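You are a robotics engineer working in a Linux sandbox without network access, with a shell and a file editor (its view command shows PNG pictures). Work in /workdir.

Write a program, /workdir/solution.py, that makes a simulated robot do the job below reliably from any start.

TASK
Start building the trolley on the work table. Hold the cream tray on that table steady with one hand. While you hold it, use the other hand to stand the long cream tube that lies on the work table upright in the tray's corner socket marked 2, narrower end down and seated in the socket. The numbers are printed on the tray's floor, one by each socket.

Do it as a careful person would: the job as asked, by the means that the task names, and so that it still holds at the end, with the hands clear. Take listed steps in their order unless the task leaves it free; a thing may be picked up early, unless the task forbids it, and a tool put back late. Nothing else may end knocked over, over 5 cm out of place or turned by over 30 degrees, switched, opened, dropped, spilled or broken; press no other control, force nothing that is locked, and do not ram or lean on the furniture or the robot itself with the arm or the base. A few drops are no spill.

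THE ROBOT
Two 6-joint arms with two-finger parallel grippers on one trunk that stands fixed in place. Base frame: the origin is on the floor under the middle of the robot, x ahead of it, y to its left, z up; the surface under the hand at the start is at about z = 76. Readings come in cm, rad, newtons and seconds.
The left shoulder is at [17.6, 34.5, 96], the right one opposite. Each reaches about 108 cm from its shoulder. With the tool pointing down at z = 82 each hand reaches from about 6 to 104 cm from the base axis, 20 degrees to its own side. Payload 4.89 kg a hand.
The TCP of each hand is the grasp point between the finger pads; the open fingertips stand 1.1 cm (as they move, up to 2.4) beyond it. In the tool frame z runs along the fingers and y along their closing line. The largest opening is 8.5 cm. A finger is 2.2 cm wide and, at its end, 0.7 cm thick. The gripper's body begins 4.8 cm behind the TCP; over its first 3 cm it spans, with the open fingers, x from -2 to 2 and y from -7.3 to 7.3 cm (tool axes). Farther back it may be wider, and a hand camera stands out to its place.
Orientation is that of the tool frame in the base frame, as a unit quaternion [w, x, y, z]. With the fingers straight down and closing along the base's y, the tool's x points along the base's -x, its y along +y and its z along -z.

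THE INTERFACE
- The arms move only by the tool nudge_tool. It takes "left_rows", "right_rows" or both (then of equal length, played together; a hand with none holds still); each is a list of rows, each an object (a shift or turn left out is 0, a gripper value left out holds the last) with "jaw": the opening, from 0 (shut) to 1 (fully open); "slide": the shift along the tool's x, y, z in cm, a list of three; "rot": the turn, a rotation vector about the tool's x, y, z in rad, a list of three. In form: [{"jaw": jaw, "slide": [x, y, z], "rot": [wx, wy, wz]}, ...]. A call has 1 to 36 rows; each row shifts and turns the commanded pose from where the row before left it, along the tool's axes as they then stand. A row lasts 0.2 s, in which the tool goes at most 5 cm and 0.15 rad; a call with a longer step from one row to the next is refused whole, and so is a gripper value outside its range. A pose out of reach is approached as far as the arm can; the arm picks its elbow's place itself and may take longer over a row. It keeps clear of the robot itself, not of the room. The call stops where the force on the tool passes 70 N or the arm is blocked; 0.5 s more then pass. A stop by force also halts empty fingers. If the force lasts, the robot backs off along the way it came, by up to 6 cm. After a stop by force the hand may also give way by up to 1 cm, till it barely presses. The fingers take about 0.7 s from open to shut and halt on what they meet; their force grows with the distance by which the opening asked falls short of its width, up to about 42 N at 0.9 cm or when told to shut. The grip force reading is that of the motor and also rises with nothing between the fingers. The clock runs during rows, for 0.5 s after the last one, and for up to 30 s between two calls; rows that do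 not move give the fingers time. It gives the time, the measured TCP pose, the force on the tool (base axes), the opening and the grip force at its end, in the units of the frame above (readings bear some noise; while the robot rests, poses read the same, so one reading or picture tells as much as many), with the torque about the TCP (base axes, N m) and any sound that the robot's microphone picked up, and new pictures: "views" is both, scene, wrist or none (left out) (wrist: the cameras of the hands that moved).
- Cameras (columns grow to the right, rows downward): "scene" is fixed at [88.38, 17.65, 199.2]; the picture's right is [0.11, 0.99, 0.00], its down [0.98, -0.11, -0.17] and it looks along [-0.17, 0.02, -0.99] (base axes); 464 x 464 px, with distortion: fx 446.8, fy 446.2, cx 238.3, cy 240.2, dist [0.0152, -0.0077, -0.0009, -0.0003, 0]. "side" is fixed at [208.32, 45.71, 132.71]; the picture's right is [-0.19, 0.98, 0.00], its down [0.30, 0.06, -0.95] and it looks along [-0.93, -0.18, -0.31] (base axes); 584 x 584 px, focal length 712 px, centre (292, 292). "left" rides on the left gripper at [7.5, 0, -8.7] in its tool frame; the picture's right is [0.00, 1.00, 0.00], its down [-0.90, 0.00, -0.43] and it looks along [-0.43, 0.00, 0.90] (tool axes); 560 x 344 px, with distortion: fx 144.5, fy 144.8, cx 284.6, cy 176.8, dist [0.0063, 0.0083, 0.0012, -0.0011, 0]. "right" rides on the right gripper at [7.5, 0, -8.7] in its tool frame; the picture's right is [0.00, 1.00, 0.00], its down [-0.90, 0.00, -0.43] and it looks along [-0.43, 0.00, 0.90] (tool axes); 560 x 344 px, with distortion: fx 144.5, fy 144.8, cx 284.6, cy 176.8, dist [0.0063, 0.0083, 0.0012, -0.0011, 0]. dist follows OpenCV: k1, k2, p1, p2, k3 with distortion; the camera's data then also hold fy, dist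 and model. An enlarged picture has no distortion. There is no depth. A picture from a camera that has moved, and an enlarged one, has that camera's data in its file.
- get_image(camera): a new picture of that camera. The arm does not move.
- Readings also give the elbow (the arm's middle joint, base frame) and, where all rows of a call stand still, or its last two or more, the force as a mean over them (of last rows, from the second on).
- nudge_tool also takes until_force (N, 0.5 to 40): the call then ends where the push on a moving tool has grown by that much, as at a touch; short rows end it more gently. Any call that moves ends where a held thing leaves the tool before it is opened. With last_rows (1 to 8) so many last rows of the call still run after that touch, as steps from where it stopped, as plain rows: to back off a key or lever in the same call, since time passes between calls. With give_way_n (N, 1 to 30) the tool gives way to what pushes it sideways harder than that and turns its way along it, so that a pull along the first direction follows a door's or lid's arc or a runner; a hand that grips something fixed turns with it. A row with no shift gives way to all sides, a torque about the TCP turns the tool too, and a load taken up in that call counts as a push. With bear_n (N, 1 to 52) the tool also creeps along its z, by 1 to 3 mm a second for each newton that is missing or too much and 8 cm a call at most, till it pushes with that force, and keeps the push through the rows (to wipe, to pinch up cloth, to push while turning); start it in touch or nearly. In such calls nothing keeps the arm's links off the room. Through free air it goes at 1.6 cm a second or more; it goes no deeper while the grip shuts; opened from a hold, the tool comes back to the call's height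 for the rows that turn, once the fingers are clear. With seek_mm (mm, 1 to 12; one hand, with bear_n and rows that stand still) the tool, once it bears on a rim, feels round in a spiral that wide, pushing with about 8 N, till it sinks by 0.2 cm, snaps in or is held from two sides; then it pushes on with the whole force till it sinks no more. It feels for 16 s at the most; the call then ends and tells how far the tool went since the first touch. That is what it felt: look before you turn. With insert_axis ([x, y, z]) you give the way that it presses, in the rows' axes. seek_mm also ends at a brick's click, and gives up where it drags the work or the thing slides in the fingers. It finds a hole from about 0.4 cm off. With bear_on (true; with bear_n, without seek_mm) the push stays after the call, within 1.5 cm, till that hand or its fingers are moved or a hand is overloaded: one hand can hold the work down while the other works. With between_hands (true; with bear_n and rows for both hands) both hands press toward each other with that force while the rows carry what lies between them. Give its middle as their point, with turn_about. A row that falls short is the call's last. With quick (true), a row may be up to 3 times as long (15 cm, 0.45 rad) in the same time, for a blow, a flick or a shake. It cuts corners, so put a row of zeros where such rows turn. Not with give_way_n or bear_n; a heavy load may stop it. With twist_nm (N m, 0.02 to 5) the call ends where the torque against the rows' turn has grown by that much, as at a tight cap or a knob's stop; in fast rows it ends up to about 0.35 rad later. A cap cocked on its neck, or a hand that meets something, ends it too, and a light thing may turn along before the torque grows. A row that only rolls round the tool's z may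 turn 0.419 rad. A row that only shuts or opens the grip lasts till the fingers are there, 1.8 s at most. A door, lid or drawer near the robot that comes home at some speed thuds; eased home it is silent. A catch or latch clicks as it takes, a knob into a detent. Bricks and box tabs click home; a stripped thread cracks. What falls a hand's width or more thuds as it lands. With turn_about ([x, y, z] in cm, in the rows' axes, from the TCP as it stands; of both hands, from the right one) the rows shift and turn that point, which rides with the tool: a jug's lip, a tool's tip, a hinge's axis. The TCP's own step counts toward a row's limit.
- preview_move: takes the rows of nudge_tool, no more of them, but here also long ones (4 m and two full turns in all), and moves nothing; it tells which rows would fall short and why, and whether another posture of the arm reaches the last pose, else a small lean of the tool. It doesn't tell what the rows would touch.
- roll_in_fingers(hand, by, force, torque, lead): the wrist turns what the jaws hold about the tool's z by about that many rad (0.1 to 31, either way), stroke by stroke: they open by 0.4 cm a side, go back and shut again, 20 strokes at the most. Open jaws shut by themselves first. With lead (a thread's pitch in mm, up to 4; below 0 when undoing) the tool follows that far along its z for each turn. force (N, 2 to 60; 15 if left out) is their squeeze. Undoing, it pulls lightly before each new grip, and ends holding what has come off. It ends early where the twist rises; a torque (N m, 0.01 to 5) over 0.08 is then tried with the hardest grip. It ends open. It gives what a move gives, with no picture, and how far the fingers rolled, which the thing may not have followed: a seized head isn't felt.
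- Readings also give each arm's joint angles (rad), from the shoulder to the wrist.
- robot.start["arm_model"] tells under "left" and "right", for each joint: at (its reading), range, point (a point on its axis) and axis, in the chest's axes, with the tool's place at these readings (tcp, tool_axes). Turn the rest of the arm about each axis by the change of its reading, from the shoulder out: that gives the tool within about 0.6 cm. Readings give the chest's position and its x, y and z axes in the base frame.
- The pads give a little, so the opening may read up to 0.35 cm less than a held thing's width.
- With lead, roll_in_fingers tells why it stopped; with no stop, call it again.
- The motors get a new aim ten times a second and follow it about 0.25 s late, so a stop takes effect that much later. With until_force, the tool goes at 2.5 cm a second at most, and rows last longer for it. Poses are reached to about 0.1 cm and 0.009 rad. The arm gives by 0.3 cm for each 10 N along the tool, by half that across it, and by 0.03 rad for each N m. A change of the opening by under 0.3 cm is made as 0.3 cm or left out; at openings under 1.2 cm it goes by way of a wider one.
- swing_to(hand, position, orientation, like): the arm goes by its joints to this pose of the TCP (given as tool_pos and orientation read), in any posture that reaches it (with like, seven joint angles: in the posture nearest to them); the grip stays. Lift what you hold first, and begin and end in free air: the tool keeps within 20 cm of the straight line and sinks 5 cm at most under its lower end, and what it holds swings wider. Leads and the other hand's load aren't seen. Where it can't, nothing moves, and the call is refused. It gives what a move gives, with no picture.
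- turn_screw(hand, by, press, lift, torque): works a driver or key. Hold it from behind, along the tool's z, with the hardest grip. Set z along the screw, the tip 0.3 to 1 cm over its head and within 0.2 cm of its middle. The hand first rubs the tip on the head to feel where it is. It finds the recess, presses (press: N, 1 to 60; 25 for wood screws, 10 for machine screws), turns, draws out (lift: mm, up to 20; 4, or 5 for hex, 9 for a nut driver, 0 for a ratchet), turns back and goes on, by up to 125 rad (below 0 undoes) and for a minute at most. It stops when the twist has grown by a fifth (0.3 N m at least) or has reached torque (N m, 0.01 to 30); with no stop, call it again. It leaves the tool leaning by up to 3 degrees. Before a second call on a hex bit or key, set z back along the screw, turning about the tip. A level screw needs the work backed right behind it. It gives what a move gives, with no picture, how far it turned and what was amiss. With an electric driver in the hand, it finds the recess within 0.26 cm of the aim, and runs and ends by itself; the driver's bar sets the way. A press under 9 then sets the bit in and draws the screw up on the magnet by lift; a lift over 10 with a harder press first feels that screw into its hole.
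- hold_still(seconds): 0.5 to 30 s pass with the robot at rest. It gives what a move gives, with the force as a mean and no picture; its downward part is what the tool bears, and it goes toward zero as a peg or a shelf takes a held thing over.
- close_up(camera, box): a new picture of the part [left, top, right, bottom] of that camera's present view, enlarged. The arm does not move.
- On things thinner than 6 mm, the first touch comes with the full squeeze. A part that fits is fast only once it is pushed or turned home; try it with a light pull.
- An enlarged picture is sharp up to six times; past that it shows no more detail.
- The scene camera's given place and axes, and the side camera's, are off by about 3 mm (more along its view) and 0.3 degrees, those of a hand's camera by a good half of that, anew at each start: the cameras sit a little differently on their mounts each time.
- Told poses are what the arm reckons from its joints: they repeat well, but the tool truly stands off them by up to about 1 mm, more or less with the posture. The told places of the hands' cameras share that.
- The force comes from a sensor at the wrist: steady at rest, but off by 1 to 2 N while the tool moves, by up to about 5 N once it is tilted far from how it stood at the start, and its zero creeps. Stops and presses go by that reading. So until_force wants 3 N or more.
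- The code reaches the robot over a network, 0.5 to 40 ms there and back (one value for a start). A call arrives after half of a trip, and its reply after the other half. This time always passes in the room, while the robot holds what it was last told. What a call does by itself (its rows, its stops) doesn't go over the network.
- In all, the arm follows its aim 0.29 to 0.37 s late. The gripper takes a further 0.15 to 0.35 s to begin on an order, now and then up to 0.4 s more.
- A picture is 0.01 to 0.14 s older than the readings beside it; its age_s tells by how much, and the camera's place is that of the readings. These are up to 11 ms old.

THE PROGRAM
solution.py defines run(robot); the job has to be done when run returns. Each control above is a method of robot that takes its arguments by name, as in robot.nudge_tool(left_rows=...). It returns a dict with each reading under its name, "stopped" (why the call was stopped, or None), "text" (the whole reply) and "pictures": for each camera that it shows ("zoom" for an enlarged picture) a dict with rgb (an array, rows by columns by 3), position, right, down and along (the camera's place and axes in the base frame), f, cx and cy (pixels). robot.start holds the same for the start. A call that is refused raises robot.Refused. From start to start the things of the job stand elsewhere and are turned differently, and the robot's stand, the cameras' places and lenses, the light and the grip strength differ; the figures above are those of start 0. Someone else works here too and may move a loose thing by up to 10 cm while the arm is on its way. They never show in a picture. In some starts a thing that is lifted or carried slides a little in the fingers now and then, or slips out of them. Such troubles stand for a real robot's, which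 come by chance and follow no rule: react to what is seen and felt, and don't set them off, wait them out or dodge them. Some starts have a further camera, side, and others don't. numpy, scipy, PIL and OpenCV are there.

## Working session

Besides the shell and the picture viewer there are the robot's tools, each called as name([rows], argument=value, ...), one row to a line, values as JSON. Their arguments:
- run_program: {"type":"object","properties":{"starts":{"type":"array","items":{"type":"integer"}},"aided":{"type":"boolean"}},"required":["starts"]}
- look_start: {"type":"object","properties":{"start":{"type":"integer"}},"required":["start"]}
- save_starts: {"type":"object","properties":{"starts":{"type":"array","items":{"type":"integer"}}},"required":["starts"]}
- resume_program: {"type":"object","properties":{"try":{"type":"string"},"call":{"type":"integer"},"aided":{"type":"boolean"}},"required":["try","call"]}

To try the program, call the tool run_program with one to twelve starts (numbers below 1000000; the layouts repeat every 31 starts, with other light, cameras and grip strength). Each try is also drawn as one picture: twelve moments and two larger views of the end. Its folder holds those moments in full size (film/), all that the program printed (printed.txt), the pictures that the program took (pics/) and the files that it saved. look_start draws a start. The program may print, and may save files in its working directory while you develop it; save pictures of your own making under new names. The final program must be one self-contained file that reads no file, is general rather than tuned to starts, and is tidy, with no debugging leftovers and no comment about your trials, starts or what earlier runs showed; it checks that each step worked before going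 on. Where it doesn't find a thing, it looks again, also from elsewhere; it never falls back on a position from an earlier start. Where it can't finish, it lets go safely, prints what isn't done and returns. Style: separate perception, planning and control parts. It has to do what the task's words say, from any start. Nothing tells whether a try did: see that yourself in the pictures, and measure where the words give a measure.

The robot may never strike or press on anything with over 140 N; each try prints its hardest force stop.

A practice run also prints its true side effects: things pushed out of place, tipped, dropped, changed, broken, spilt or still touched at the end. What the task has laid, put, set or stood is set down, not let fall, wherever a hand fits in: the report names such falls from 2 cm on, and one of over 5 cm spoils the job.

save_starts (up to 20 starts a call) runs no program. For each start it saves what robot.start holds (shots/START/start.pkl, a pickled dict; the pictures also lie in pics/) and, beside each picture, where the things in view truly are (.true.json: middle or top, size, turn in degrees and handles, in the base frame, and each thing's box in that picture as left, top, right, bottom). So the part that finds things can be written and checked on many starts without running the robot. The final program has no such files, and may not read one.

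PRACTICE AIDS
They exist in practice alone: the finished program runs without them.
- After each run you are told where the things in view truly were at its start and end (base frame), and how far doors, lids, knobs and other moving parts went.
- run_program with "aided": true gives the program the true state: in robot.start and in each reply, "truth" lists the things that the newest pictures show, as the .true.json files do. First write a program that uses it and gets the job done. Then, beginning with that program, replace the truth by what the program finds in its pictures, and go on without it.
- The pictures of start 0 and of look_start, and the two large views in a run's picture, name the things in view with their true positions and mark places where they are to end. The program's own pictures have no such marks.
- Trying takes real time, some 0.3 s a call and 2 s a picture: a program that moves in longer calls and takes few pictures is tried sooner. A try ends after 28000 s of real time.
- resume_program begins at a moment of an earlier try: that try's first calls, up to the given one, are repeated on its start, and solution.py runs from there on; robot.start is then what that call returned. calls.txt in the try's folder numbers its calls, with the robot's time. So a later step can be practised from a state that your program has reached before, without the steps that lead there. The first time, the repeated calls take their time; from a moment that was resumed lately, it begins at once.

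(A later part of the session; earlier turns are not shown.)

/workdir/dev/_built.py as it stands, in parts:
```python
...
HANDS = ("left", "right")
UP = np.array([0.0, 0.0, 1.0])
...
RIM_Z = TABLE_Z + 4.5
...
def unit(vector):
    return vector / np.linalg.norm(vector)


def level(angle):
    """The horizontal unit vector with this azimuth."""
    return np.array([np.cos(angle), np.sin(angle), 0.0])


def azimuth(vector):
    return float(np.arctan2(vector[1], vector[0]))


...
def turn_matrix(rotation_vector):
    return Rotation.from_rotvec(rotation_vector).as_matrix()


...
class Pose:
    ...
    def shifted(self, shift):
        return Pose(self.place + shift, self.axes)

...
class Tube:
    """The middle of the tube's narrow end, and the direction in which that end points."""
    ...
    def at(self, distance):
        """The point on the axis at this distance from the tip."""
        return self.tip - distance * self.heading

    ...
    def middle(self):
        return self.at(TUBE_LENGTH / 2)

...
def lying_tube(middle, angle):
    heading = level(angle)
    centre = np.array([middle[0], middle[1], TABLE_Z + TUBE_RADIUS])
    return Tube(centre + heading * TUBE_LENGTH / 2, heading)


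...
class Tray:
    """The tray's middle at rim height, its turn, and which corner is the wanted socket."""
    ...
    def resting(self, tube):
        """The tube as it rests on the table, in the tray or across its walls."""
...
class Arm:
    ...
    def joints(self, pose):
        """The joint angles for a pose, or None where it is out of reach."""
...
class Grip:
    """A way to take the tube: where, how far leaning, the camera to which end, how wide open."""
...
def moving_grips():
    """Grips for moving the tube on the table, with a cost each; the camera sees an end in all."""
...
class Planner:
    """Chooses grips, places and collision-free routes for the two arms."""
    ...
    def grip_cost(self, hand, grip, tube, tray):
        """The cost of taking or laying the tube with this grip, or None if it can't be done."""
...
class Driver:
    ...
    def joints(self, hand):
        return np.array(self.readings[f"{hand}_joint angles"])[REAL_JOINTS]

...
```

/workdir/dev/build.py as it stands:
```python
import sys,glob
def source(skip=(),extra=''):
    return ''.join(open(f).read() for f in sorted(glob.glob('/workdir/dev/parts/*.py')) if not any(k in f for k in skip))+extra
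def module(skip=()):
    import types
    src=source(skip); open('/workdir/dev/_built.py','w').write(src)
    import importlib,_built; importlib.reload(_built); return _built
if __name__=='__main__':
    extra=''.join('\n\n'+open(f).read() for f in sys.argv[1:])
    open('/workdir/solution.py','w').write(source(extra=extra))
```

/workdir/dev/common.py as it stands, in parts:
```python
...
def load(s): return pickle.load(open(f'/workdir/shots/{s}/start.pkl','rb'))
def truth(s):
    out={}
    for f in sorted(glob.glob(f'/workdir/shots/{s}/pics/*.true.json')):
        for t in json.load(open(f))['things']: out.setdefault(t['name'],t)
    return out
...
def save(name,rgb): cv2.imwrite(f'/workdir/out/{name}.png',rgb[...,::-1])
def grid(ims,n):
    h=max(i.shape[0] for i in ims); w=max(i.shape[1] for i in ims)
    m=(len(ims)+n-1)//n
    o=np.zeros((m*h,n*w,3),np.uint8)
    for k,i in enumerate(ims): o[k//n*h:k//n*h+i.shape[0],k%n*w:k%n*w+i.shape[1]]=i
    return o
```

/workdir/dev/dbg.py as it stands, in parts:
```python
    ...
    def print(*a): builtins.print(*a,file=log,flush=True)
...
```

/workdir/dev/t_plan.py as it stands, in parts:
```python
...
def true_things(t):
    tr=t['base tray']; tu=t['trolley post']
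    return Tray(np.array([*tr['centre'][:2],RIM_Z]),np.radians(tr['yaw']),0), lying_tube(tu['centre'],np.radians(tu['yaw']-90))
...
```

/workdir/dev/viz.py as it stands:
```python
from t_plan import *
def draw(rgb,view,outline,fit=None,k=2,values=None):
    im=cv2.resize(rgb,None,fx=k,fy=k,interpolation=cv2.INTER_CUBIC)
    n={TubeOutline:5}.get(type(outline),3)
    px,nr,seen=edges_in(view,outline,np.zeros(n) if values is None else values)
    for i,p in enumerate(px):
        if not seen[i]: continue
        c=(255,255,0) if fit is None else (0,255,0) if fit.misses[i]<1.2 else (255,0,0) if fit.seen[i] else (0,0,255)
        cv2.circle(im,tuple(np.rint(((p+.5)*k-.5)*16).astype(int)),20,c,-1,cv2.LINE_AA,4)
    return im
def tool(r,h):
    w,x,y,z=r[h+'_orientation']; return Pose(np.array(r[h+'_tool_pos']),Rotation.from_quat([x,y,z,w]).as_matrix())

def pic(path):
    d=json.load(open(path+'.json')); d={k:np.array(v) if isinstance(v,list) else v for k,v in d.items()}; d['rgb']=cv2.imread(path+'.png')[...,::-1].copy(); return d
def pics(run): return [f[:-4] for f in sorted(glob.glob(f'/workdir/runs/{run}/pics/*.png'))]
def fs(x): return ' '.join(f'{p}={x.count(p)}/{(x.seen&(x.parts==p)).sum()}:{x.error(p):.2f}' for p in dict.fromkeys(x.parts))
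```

```bash
cd /workdir/runs; grep -n "find_tube -> None" 018_start14/log.txt | head -2; sed -n '/n=19 \[41.35, 61.99/,/n=16 \[42.24/p' 018_start14/log.txt | cut -c1-220; cat ../dev/t_plan.py ../dev/common.py; cat ../dev/t_rough.py
```

```text
170:  find_tube -> None
180:  find_tube -> None
  | t=159.1 left n=19 [41.35, 61.99, 107.97] F=[0.4, 0.4, -0.2] w=4.97 g=0.0 
survey 
  # pic 27 scene f=309
    # pic 28 scene f=738
    refine -> Fit(Tray([65.26 18.69],76.3,s=[93.47 28.78]) ring=62/80:0.79 wall=64/128:1.08)
  find_tray -> Tray([65.26 18.69],76.3,s=[93.47 28.78])
    # pic 29 scene f=1593
    refine -> Fit(Tube([86.04 22.55 83.1 ],[-0.985  0.082  0.151]) body=86/88:0.18 spigot=5/12:1.26 collar=0/12:2.00 tip=3/11:1.43 butt=0/11:2.00)
    # pic 30 scene f=1422
    refine -> Fit(Tube([90.55 20.18 81.82],[ 0.242  0.97  -0.001]) body=59/88:1.03 spigot=0/12:1.89 collar=0/12:2.00 tip=9/11:0.58 butt=0/11:2.00)
    # pic 31 scene f=1369
    refine -> Fit(Tube([92.93 29.57 81.73],[ 0.241  0.97  -0.   ]) body=72/88:0.76 spigot=5/12:1.34 collar=3/12:1.56 tip=4/11:1.39 butt=5/11:1.37)
    # pic 32 scene f=1357
    refine -> Fit(Tube([92.89 29.57 81.79],[ 0.241  0.971 -0.   ]) body=72/88:0.78 spigot=4/12:1.44 collar=3/12:1.63 tip=4/11:1.38 butt=3/11:1.48)
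  find_tube -> None
  # pic 33 scene f=309
    # pic 34 scene f=1593
    refine -> Fit(Tube([86.04 22.55 83.1 ],[-0.985  0.082  0.151]) body=86/88:0.18 spigot=5/12:1.26 collar=0/12:2.00 tip=3/11:1.43 butt=0/11:2.00)
    # pic 35 scene f=1422
    refine -> Fit(Tube([90.52 20.2  81.82],[ 0.239  0.971 -0.001]) body=58/88:1.01 spigot=0/12:1.95 collar=0/12:2.00 tip=9/11:0.65 butt=0/11:2.00)
    # pic 36 scene f=1369
    refine -> Fit(Tube([92.94 29.57 81.69],[ 0.241  0.97  -0.001]) body=71/88:0.76 spigot=5/12:1.34 collar=4/12:1.56 tip=4/11:1.40 butt=3/11:1.52)
    # pic 37 scene f=1357
    refine -> Fit(Tube([92.89 29.56 81.79],[ 0.241  0.971 -0.   ]) body=72/88:0.77 spigot=4/12:1.44 collar=2/12:1.64 tip=4/11:1.38 butt=4/11:1.34)
  find_tube -> None
  | t=172.9 left n=16 [42.24, 12.18, 118.11] F=[-0.9, 1.1, 0.0] w=4.97 g=0.0 
import build,time; from common import *
S=build.module(); globals().update({k:v for k,v in vars(S).items() if not k.startswith('_')})
def true_things(t):
    tr=t['base tray']; tu=t['trolley post']
    return Tray(np.array([*tr['centre'][:2],RIM_Z]),np.radians(tr['yaw']),0), lying_tube(tu['centre'],np.radians(tu['yaw']-90))
if __name__=='__main__':
  for s in range(31):
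    d=load(s); P=Planner(d); tray,tube=true_things(truth(s))
    if s==0:
        for h in HANDS:
            A=P.arms[h]; print(A.pose(A.park))
            for k in range(200):
                q=np.random.uniform(A.limits[:,0],A.limits[:,1]); p=A.pose(q); assert abs(np.linalg.det(p.axes)-1)<1e-6
            q=np.array([.3,.2,1.5,1.2,1.1,.7]); print(A.joints(A.pose(q)))
            q=np.array(d[h+'_joint angles'])[REAL_JOINTS]; print(A.pose(q))
    t0=time.time(); line=f'{s:2d}'
    for h in HANDS:
        r=P.roles(tray,h); g=P.grip_cost(h,STANDING_GRIP,tube,tray)
        line+=f' | {h} pick {g if g is None else round(g,2)} '
        if r:
            hp=r.hold.pose(tray); line+=f'cost {r.cost:.2f} facing {np.degrees(r.facing):.0f} hold {hp.place[:2].round()} z {r.hold.local.axes[:,2].round(2)}'
            if g is None:
                free=lambda t: tray.distance_outside(np.array([t.at(k) for k in np.linspace(0,34,8)])).min()>9 and min(t.tip[0],t.at(34)[0])>tube.middle[0]-18
                rl=P.relay(tube,tray,h,free)
                line+=' relay '+(f'{rl[0]} {rl[1].from_tip} {rl[1].lean:.2f} {rl[1].camera_to} d={(rl[2].middle-tube.middle)[:2].round()} {np.degrees(azimuth(rl[2].heading)):.0f}' if rl else 'none')
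    print(line,f'{time.time()-t0:.1f}s')
import pickle, json, glob, os, numpy as np, cv2
def load(s): return pickle.load(open(f'/workdir/shots/{s}/start.pkl','rb'))
def truth(s):
    out={}
    for f in sorted(glob.glob(f'/workdir/shots/{s}/pics/*.true.json')):
        for t in json.load(open(f))['things']: out.setdefault(t['name'],t)
    return out
def starts(): return sorted(int(os.path.basename(p)) for p in glob.glob('/workdir/shots/*'))
def save(name,rgb): cv2.imwrite(f'/workdir/out/{name}.png',rgb[...,::-1])
def grid(ims,n):
    h=max(i.shape[0] for i in ims); w=max(i.shape[1] for i in ims)
    m=(len(ims)+n-1)//n
    o=np.zeros((m*h,n*w,3),np.uint8)
    for k,i in enumerate(ims): o[k//n*h:k//n*h+i.shape[0],k%n*w:k%n*w+i.shape[1]]=i
    return o
from viz import *
class Fake:
    def __init__(s,d): s.start=d
    def get_image(s,camera): return s.start
    def close_up(s,camera,box):
        p=dict(s.start['pictures'][camera]); k=2.5
        p['rgb']=cv2.resize(p['rgb'],None,fx=k,fy=k,interpolation=cv2.INTER_CUBIC)
        for n in('f','fy','cx','cy'): p[n]=p.get(n,p['f'])*k
        return {'pictures':{'zoom':p}}
for s in range(40):
    d=load(s); tray,tube=true_things(truth(s)); t0=time.time()
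    E=Eyes(Fake(d),lambda h:tool(d,h)); v=E.look('scene'); T=E.find_tray(v,None)
    if T is None: print(s,'no tray'); continue
    sc=np.array([digit_scores(E.close_up('scene',T.corners,1),T,c) for c in range(4)]); t=sc.max(2).sum(0).argmax()
    r=E.find_tube(v,T)
    print(s,(T.socket-tray.socket).round(2),sc[:,t].argmax(1)+1,sc[:,t].max(1).round(2),np.sort(sc[:,t],1)[:,-2].round(2),r and ((r[0].tip-tube.tip).round(2),r[1].around(tube.points()).min().round(1)),f'{time.time()-t0:.1f}')
```

```bash
cd /workdir/dev; cat > /tmp/a.py <<'EOF'
from viz import *
P=pics('018_start14'); print(len(P),[os.path.basename(p) for p in P[24:32]])
ims=[]
for p in P[26:30]:
    ims.append(cv2.imread(p+'.png')[...,::-1])
save('a',grid(ims,2))
EOF
PYTHONPATH=. python /tmp/a.py
```

```text
Traceback (most recent call last):
  File "/tmp/a.py", line 1, in <module>
    from viz import *
  File "/workdir/dev/viz.py", line 1, in <module>
    from t_plan import *
  File "/workdir/dev/t_plan.py", line 1, in <module>
    import build,time; from common import *
                       ^^^^^^^^^^^^^^^^^^^^
  File "/workdir/dev/common.py", line 1, in <module>
    import pickle, json, glob, os, numpy as np, cv2
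ModuleNotFoundError: No module named 'cv2'
```

View /workdir/out/a.png

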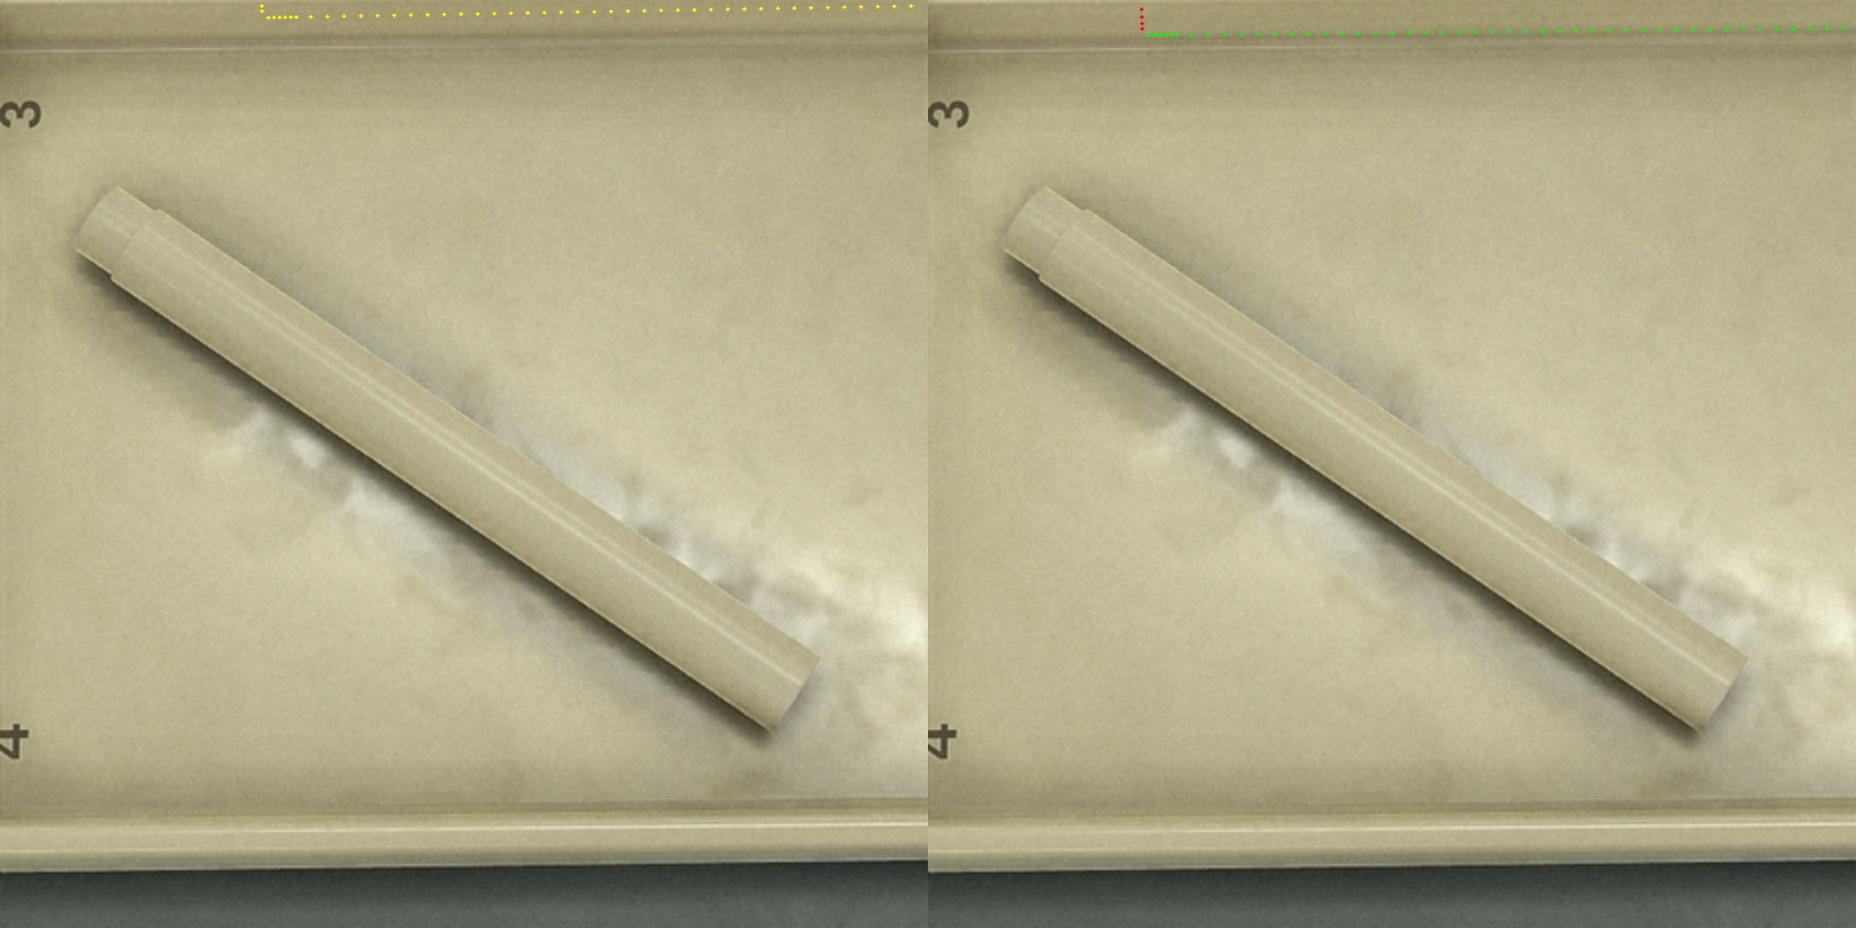

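```bash
cd /workdir/dev; python - < /tmp/a.py
```

```text
193 ['080_scene', '081_zoom', '082_zoom', '086_zoom', '088_zoom', '090_zoom', '094_zoom', '100_scene']
```

View /workdir/out/a.png

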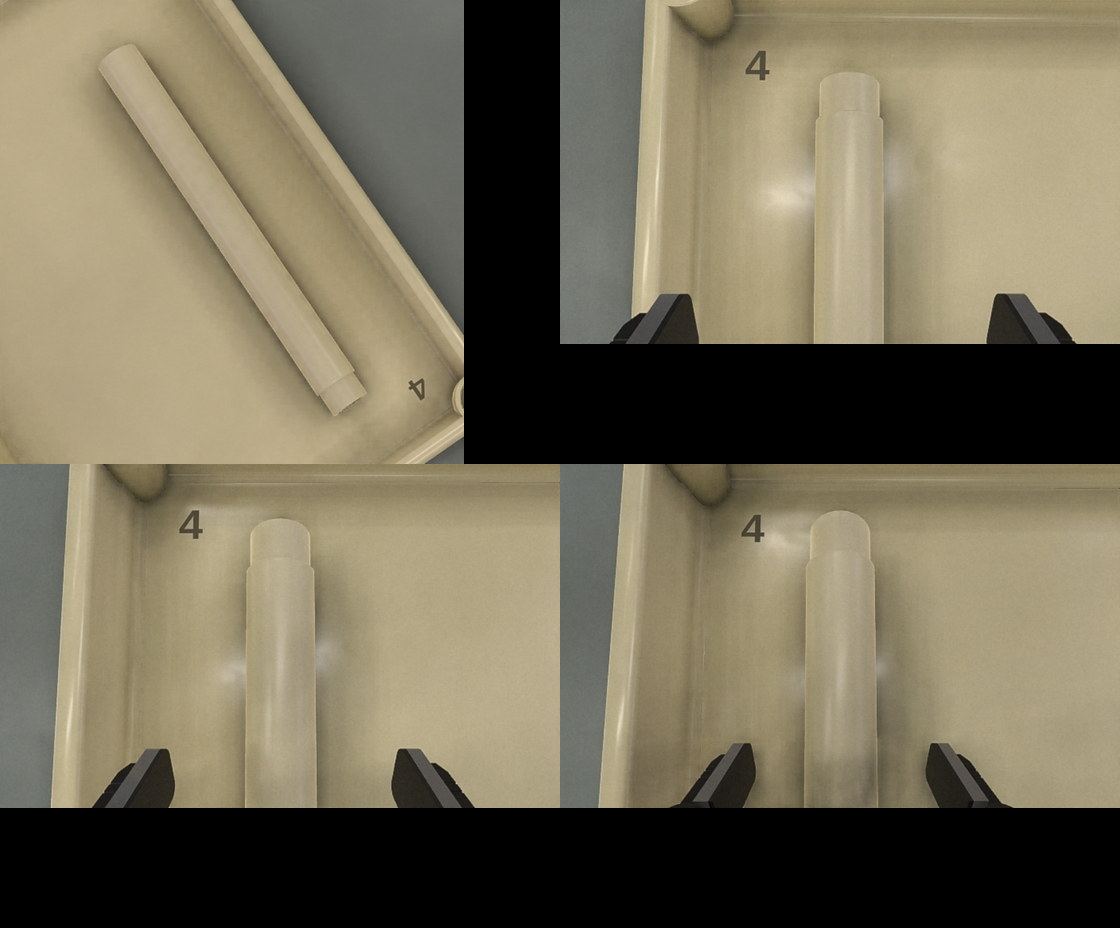

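```bash
cd /workdir/dev; cat > /tmp/a.py <<'EOF'
from viz import *
P=pics('018_start14')
ims=[]
for p in P[31:35]:
    ims.append(cv2.imread(p+'.png')[...,::-1])
save('a',grid(ims,2))
EOF
python - < /tmp/a.py
```

```text
(no output)
```

View /workdir/out/a.png

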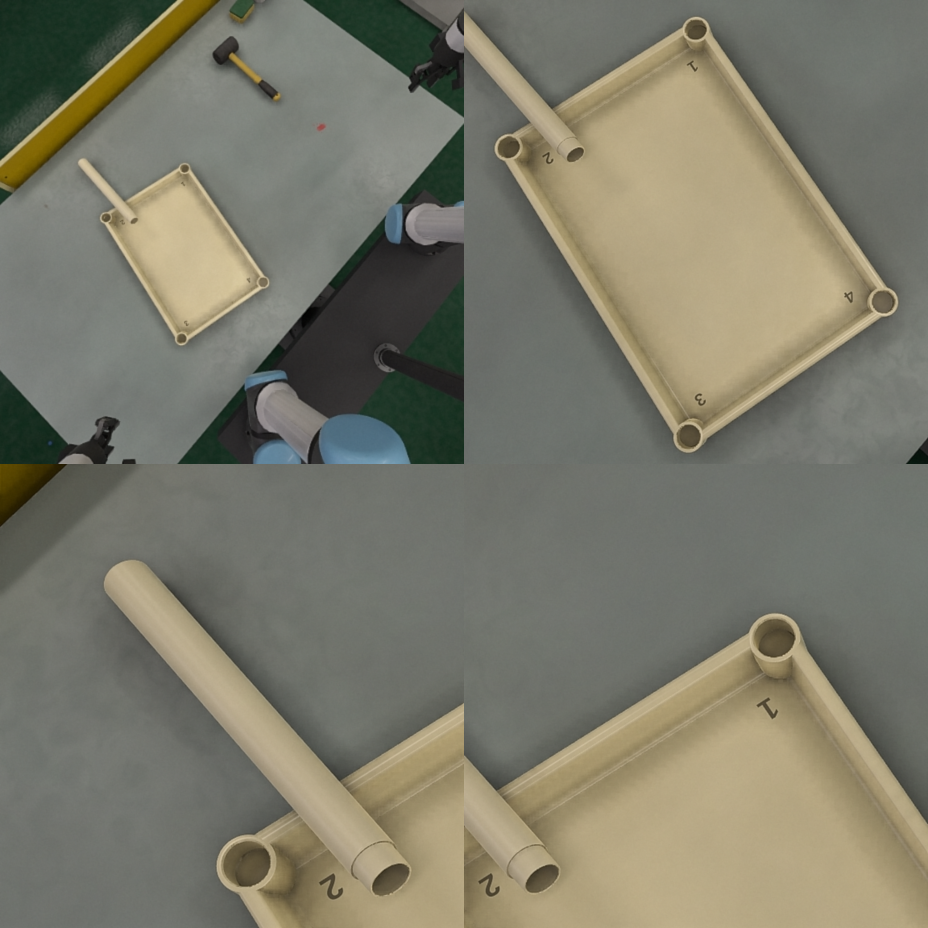

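```bash
cd /workdir/dev; cat > /tmp/a.py <<'EOF'
from viz import *
d=load(14); P=Planner(d); print(P.arms['left'].limits)
tray=Tray(np.array([65.26,18.69,RIM_Z]),np.radians(76.3)); tube=Tube(np.array([84.86,22.87,83.5]),unit(np.array([-0.982,0.082,0.168])))
for h in HANDS:
  for g,c in moving_grips():
    if g.jaws<8: continue
    pose=g.pose(tube); a=P.arms[h]
    qs=[a.joints(p) for p in (pose,pose.shifted(9*UP))]
    lim=a.limits.copy(); a.limits[:]=[-9,9]; q2=a.joints(pose); a.limits[:]=lim
    print(h,g.from_tip,round(np.degrees(g.lean)),g.camera_to,[q is not None for q in qs],None if q2 is None else q2.round(2))
EOF
python - < /tmp/a.py
```

```text
[[-2.86706     2.86706   ]
 [-1.55806     1.85477   ]
 [ 0.22        2.76234   ]
 [-1.05192     4.66475   ]
 [ 0.45        2.69159265]
 [-2.95433     2.95433   ]]
left 17.0 30 1 [False, False] None
left 17.0 30 -1 [False, False] [0.07 1.28 0.48 2.12 1.57 3.13]
left 17.0 42 1 [False, False] None
left 17.0 42 -1 [False, False] [0.07 1.19 0.78 2.53 1.57 3.13]
left 17.0 20 1 [False, False] None
left 17.0 20 -1 [False, False] None
left 14.0 30 1 [False, False] None
left 20.0 30 -1 [False, False] None
left 14.0 42 1 [False, False] None
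left 20.0 42 -1 [False, False] [0.07 1.3  0.56 2.42 1.57 3.13]
left 14.0 20 1 [False, False] None
left 20.0 20 -1 [False, False] None
left 11.0 30 1 [False, False] None
left 23.0 30 -1 [False, False] None
left 11.0 42 1 [False, False] None
left 23.0 42 -1 [False, False] [0.07 1.5  0.14 2.21 1.57 3.13]
left 11.0 20 1 [False, False] None
left 23.0 20 -1 [False, False] None
left 8.0 30 1 [False, False] None
left 26.0 30 -1 [False, False] None
left 8.0 42 1 [False, False] None
left 26.0 42 -1 [False, False] None
left 8.0 20 1 [False, False] None
left 26.0 20 -1 [False, False] None
right 17.0 30 1 [False, False] None
right 17.0 30 -1 [False, False] None
right 17.0 42 1 [False, False] None
right 17.0 42 -1 [False, False] None
right 17.0 20 1 [False, False] None
right 17.0 20 -1 [False, False] None
right 14.0 30 1 [False, False] None
right 20.0 30 -1 [False, False] None
right 14.0 42 1 [False, False] None
right 20.0 42 -1 [False, False] None
right 14.0 20 1 [False, False] None
right 20.0 20 -1 [False, False] None
right 11.0 30 1 [False, False] None
right 23.0 30 -1 [False, False] None
right 11.0 42 1 [False, False] None
right 23.0 42 -1 [False, False] None
right 11.0 20 1 [False, False] None
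right 23.0 20 -1 [False, False] None
right 8.0 30 1 [False, False] None
right 26.0 30 -1 [False, False] None
right 8.0 42 1 [False, False] None
right 26.0 42 -1 [False, False] None
right 8.0 20 1 [False, False] None
right 26.0 20 -1 [False, False] None
```

```bash
cd /workdir/dev; cat > t_mc.py <<'EOF'
from viz import *
rng=np.random.default_rng(1)
class G2(Grip):
    pass
def skewed(tube,g,s):
    c=tube.at(g.from_tip); R=turn_matrix(s*UP); return Tube(c+R@(tube.tip-c),R@tube.heading)
def feas(P,tube,tray,ends,leans,skews,roll=False):
    for fe,lean,ct,jaws,s,h in itertools.product(ends,leans,(1,-1),(0.,) if roll else (8.5,5.),skews,HANDS):
        g=Grip(fe if ct>0 else 34-fe,np.radians(lean),ct,jaws)
        t=skewed(tube,g,s)
        if roll: t=Tube(t.tip+3.4*UP,t.heading)
        if P.grip_cost(h,g,t,tray) is not None: return True
    return False
V={'now':((17,14,11,8),(30,42,20),(0,)),'+ends':((17,14,11,8,20,23,26),(30,42,20),(0,)),'+lean':((17,14,11,8),(30,42,20,0,-20),(0,)),'+both':((17,14,11,8,20,23,26),(30,42,20,0,-20),(0,)),
   '+skew':((17,14,11,8),(30,42,20),(0,.2,-.2)),'all':((17,14,11,8,20,23,26),(30,42,20,0,-20),(0,.2,-.2)),'all+55':((17,14,11,8,20,23,26,29),(30,42,55,20,0,-20),(0,.2,-.2))}
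res={k:[] for k in V}; rolls={k:[] for k in V}; kinds=[]
for s in range(31):
    d=load(s); P=Planner(d); tray,tube0=true_things(truth(s))
    for k in range(14):
        if k%2:
            a=azimuth(tray.socket-np.array([17,0,0]))+rng.normal(0,0.8); base=tray.socket+6*unit(tray.middle-tray.socket)+rng.normal(0,3,3)
            t=lying_tube(base+level(a)*rng.uniform(8,19),a+np.pi+rng.normal(0,.15))
        else:
            t=lying_tube(tube0.middle+(tray.socket-tube0.middle)*rng.uniform(0,1)+rng.normal(0,9,3),rng.uniform(0,6.3))
        t=tray.resting(t); kinds.append(k%2); ok=feas(P,t,tray,*V['now'])
        for n,v in V.items():
            f=ok or (n!='now' and feas(P,t,tray,*v)); res[n].append(f); rolls[n].append(f or feas(P,t,tray,*v,roll=True))
        if not rolls['all+55'][-1]: print(s,k%2,t.middle.round(),t.heading.round(2))
kinds=np.array(kinds)
for n in V: print(n,[(np.array(x[n])[kinds==k].mean().round(3)) for x in (res,rolls) for k in (0,1)])
EOF
time python t_mc.py
```

```text
0 1 [119.  16.  80.] [-0.98 -0.11  0.15]
0 1 [112.  21.  81.] [-0.56 -0.81  0.19]
0 0 [110.   7.  81.] [-0.15  0.97  0.18]
1 1 [105.  29.  81.] [-0.39 -0.9   0.2 ]
4 1 [121.  31.  80.] [-0.78  0.61  0.15]
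6 0 [115.  25.  78.] [-0.14  0.99  0.  ]
6 0 [116.   7.  78.] [-0.92 -0.39  0.  ]
17 0 [116.  34.  78.] [-0.57 -0.82  0.  ]
17 1 [107.  45.  81.] [-0.32 -0.93  0.18]
19 0 [104.  33.  81.] [ 0.1   0.99 -0.09]
23 1 [118.   5.  80.] [-0.99 -0.04  0.13]
23 1 [115.   5.  80.] [-0.99  0.02  0.15]
24 1 [118.  -0.  80.] [-0.66  0.74  0.13]
24 0 [125.  16.  78.] [-0.29 -0.96  0.  ]
now [np.float64(0.908), np.float64(0.581), np.float64(0.917), np.float64(0.594)]
+ends [np.float64(0.931), np.float64(0.7), np.float64(0.945), np.float64(0.714)]
+lean [np.float64(0.926), np.float64(0.65), np.float64(0.94), np.float64(0.659)]
+both [np.float64(0.94), np.float64(0.76), np.float64(0.954), np.float64(0.77)]
+skew [np.float64(0.922), np.float64(0.687), np.float64(0.931), np.float64(0.696)]
all [np.float64(0.954), np.float64(0.857), np.float64(0.963), np.float64(0.866)]
all+55 [np.float64(0.968), np.float64(0.954), np.float64(0.972), np.float64(0.963)]
real	0m17.550s
user	0m17.677s
sys	0m0.056s
```

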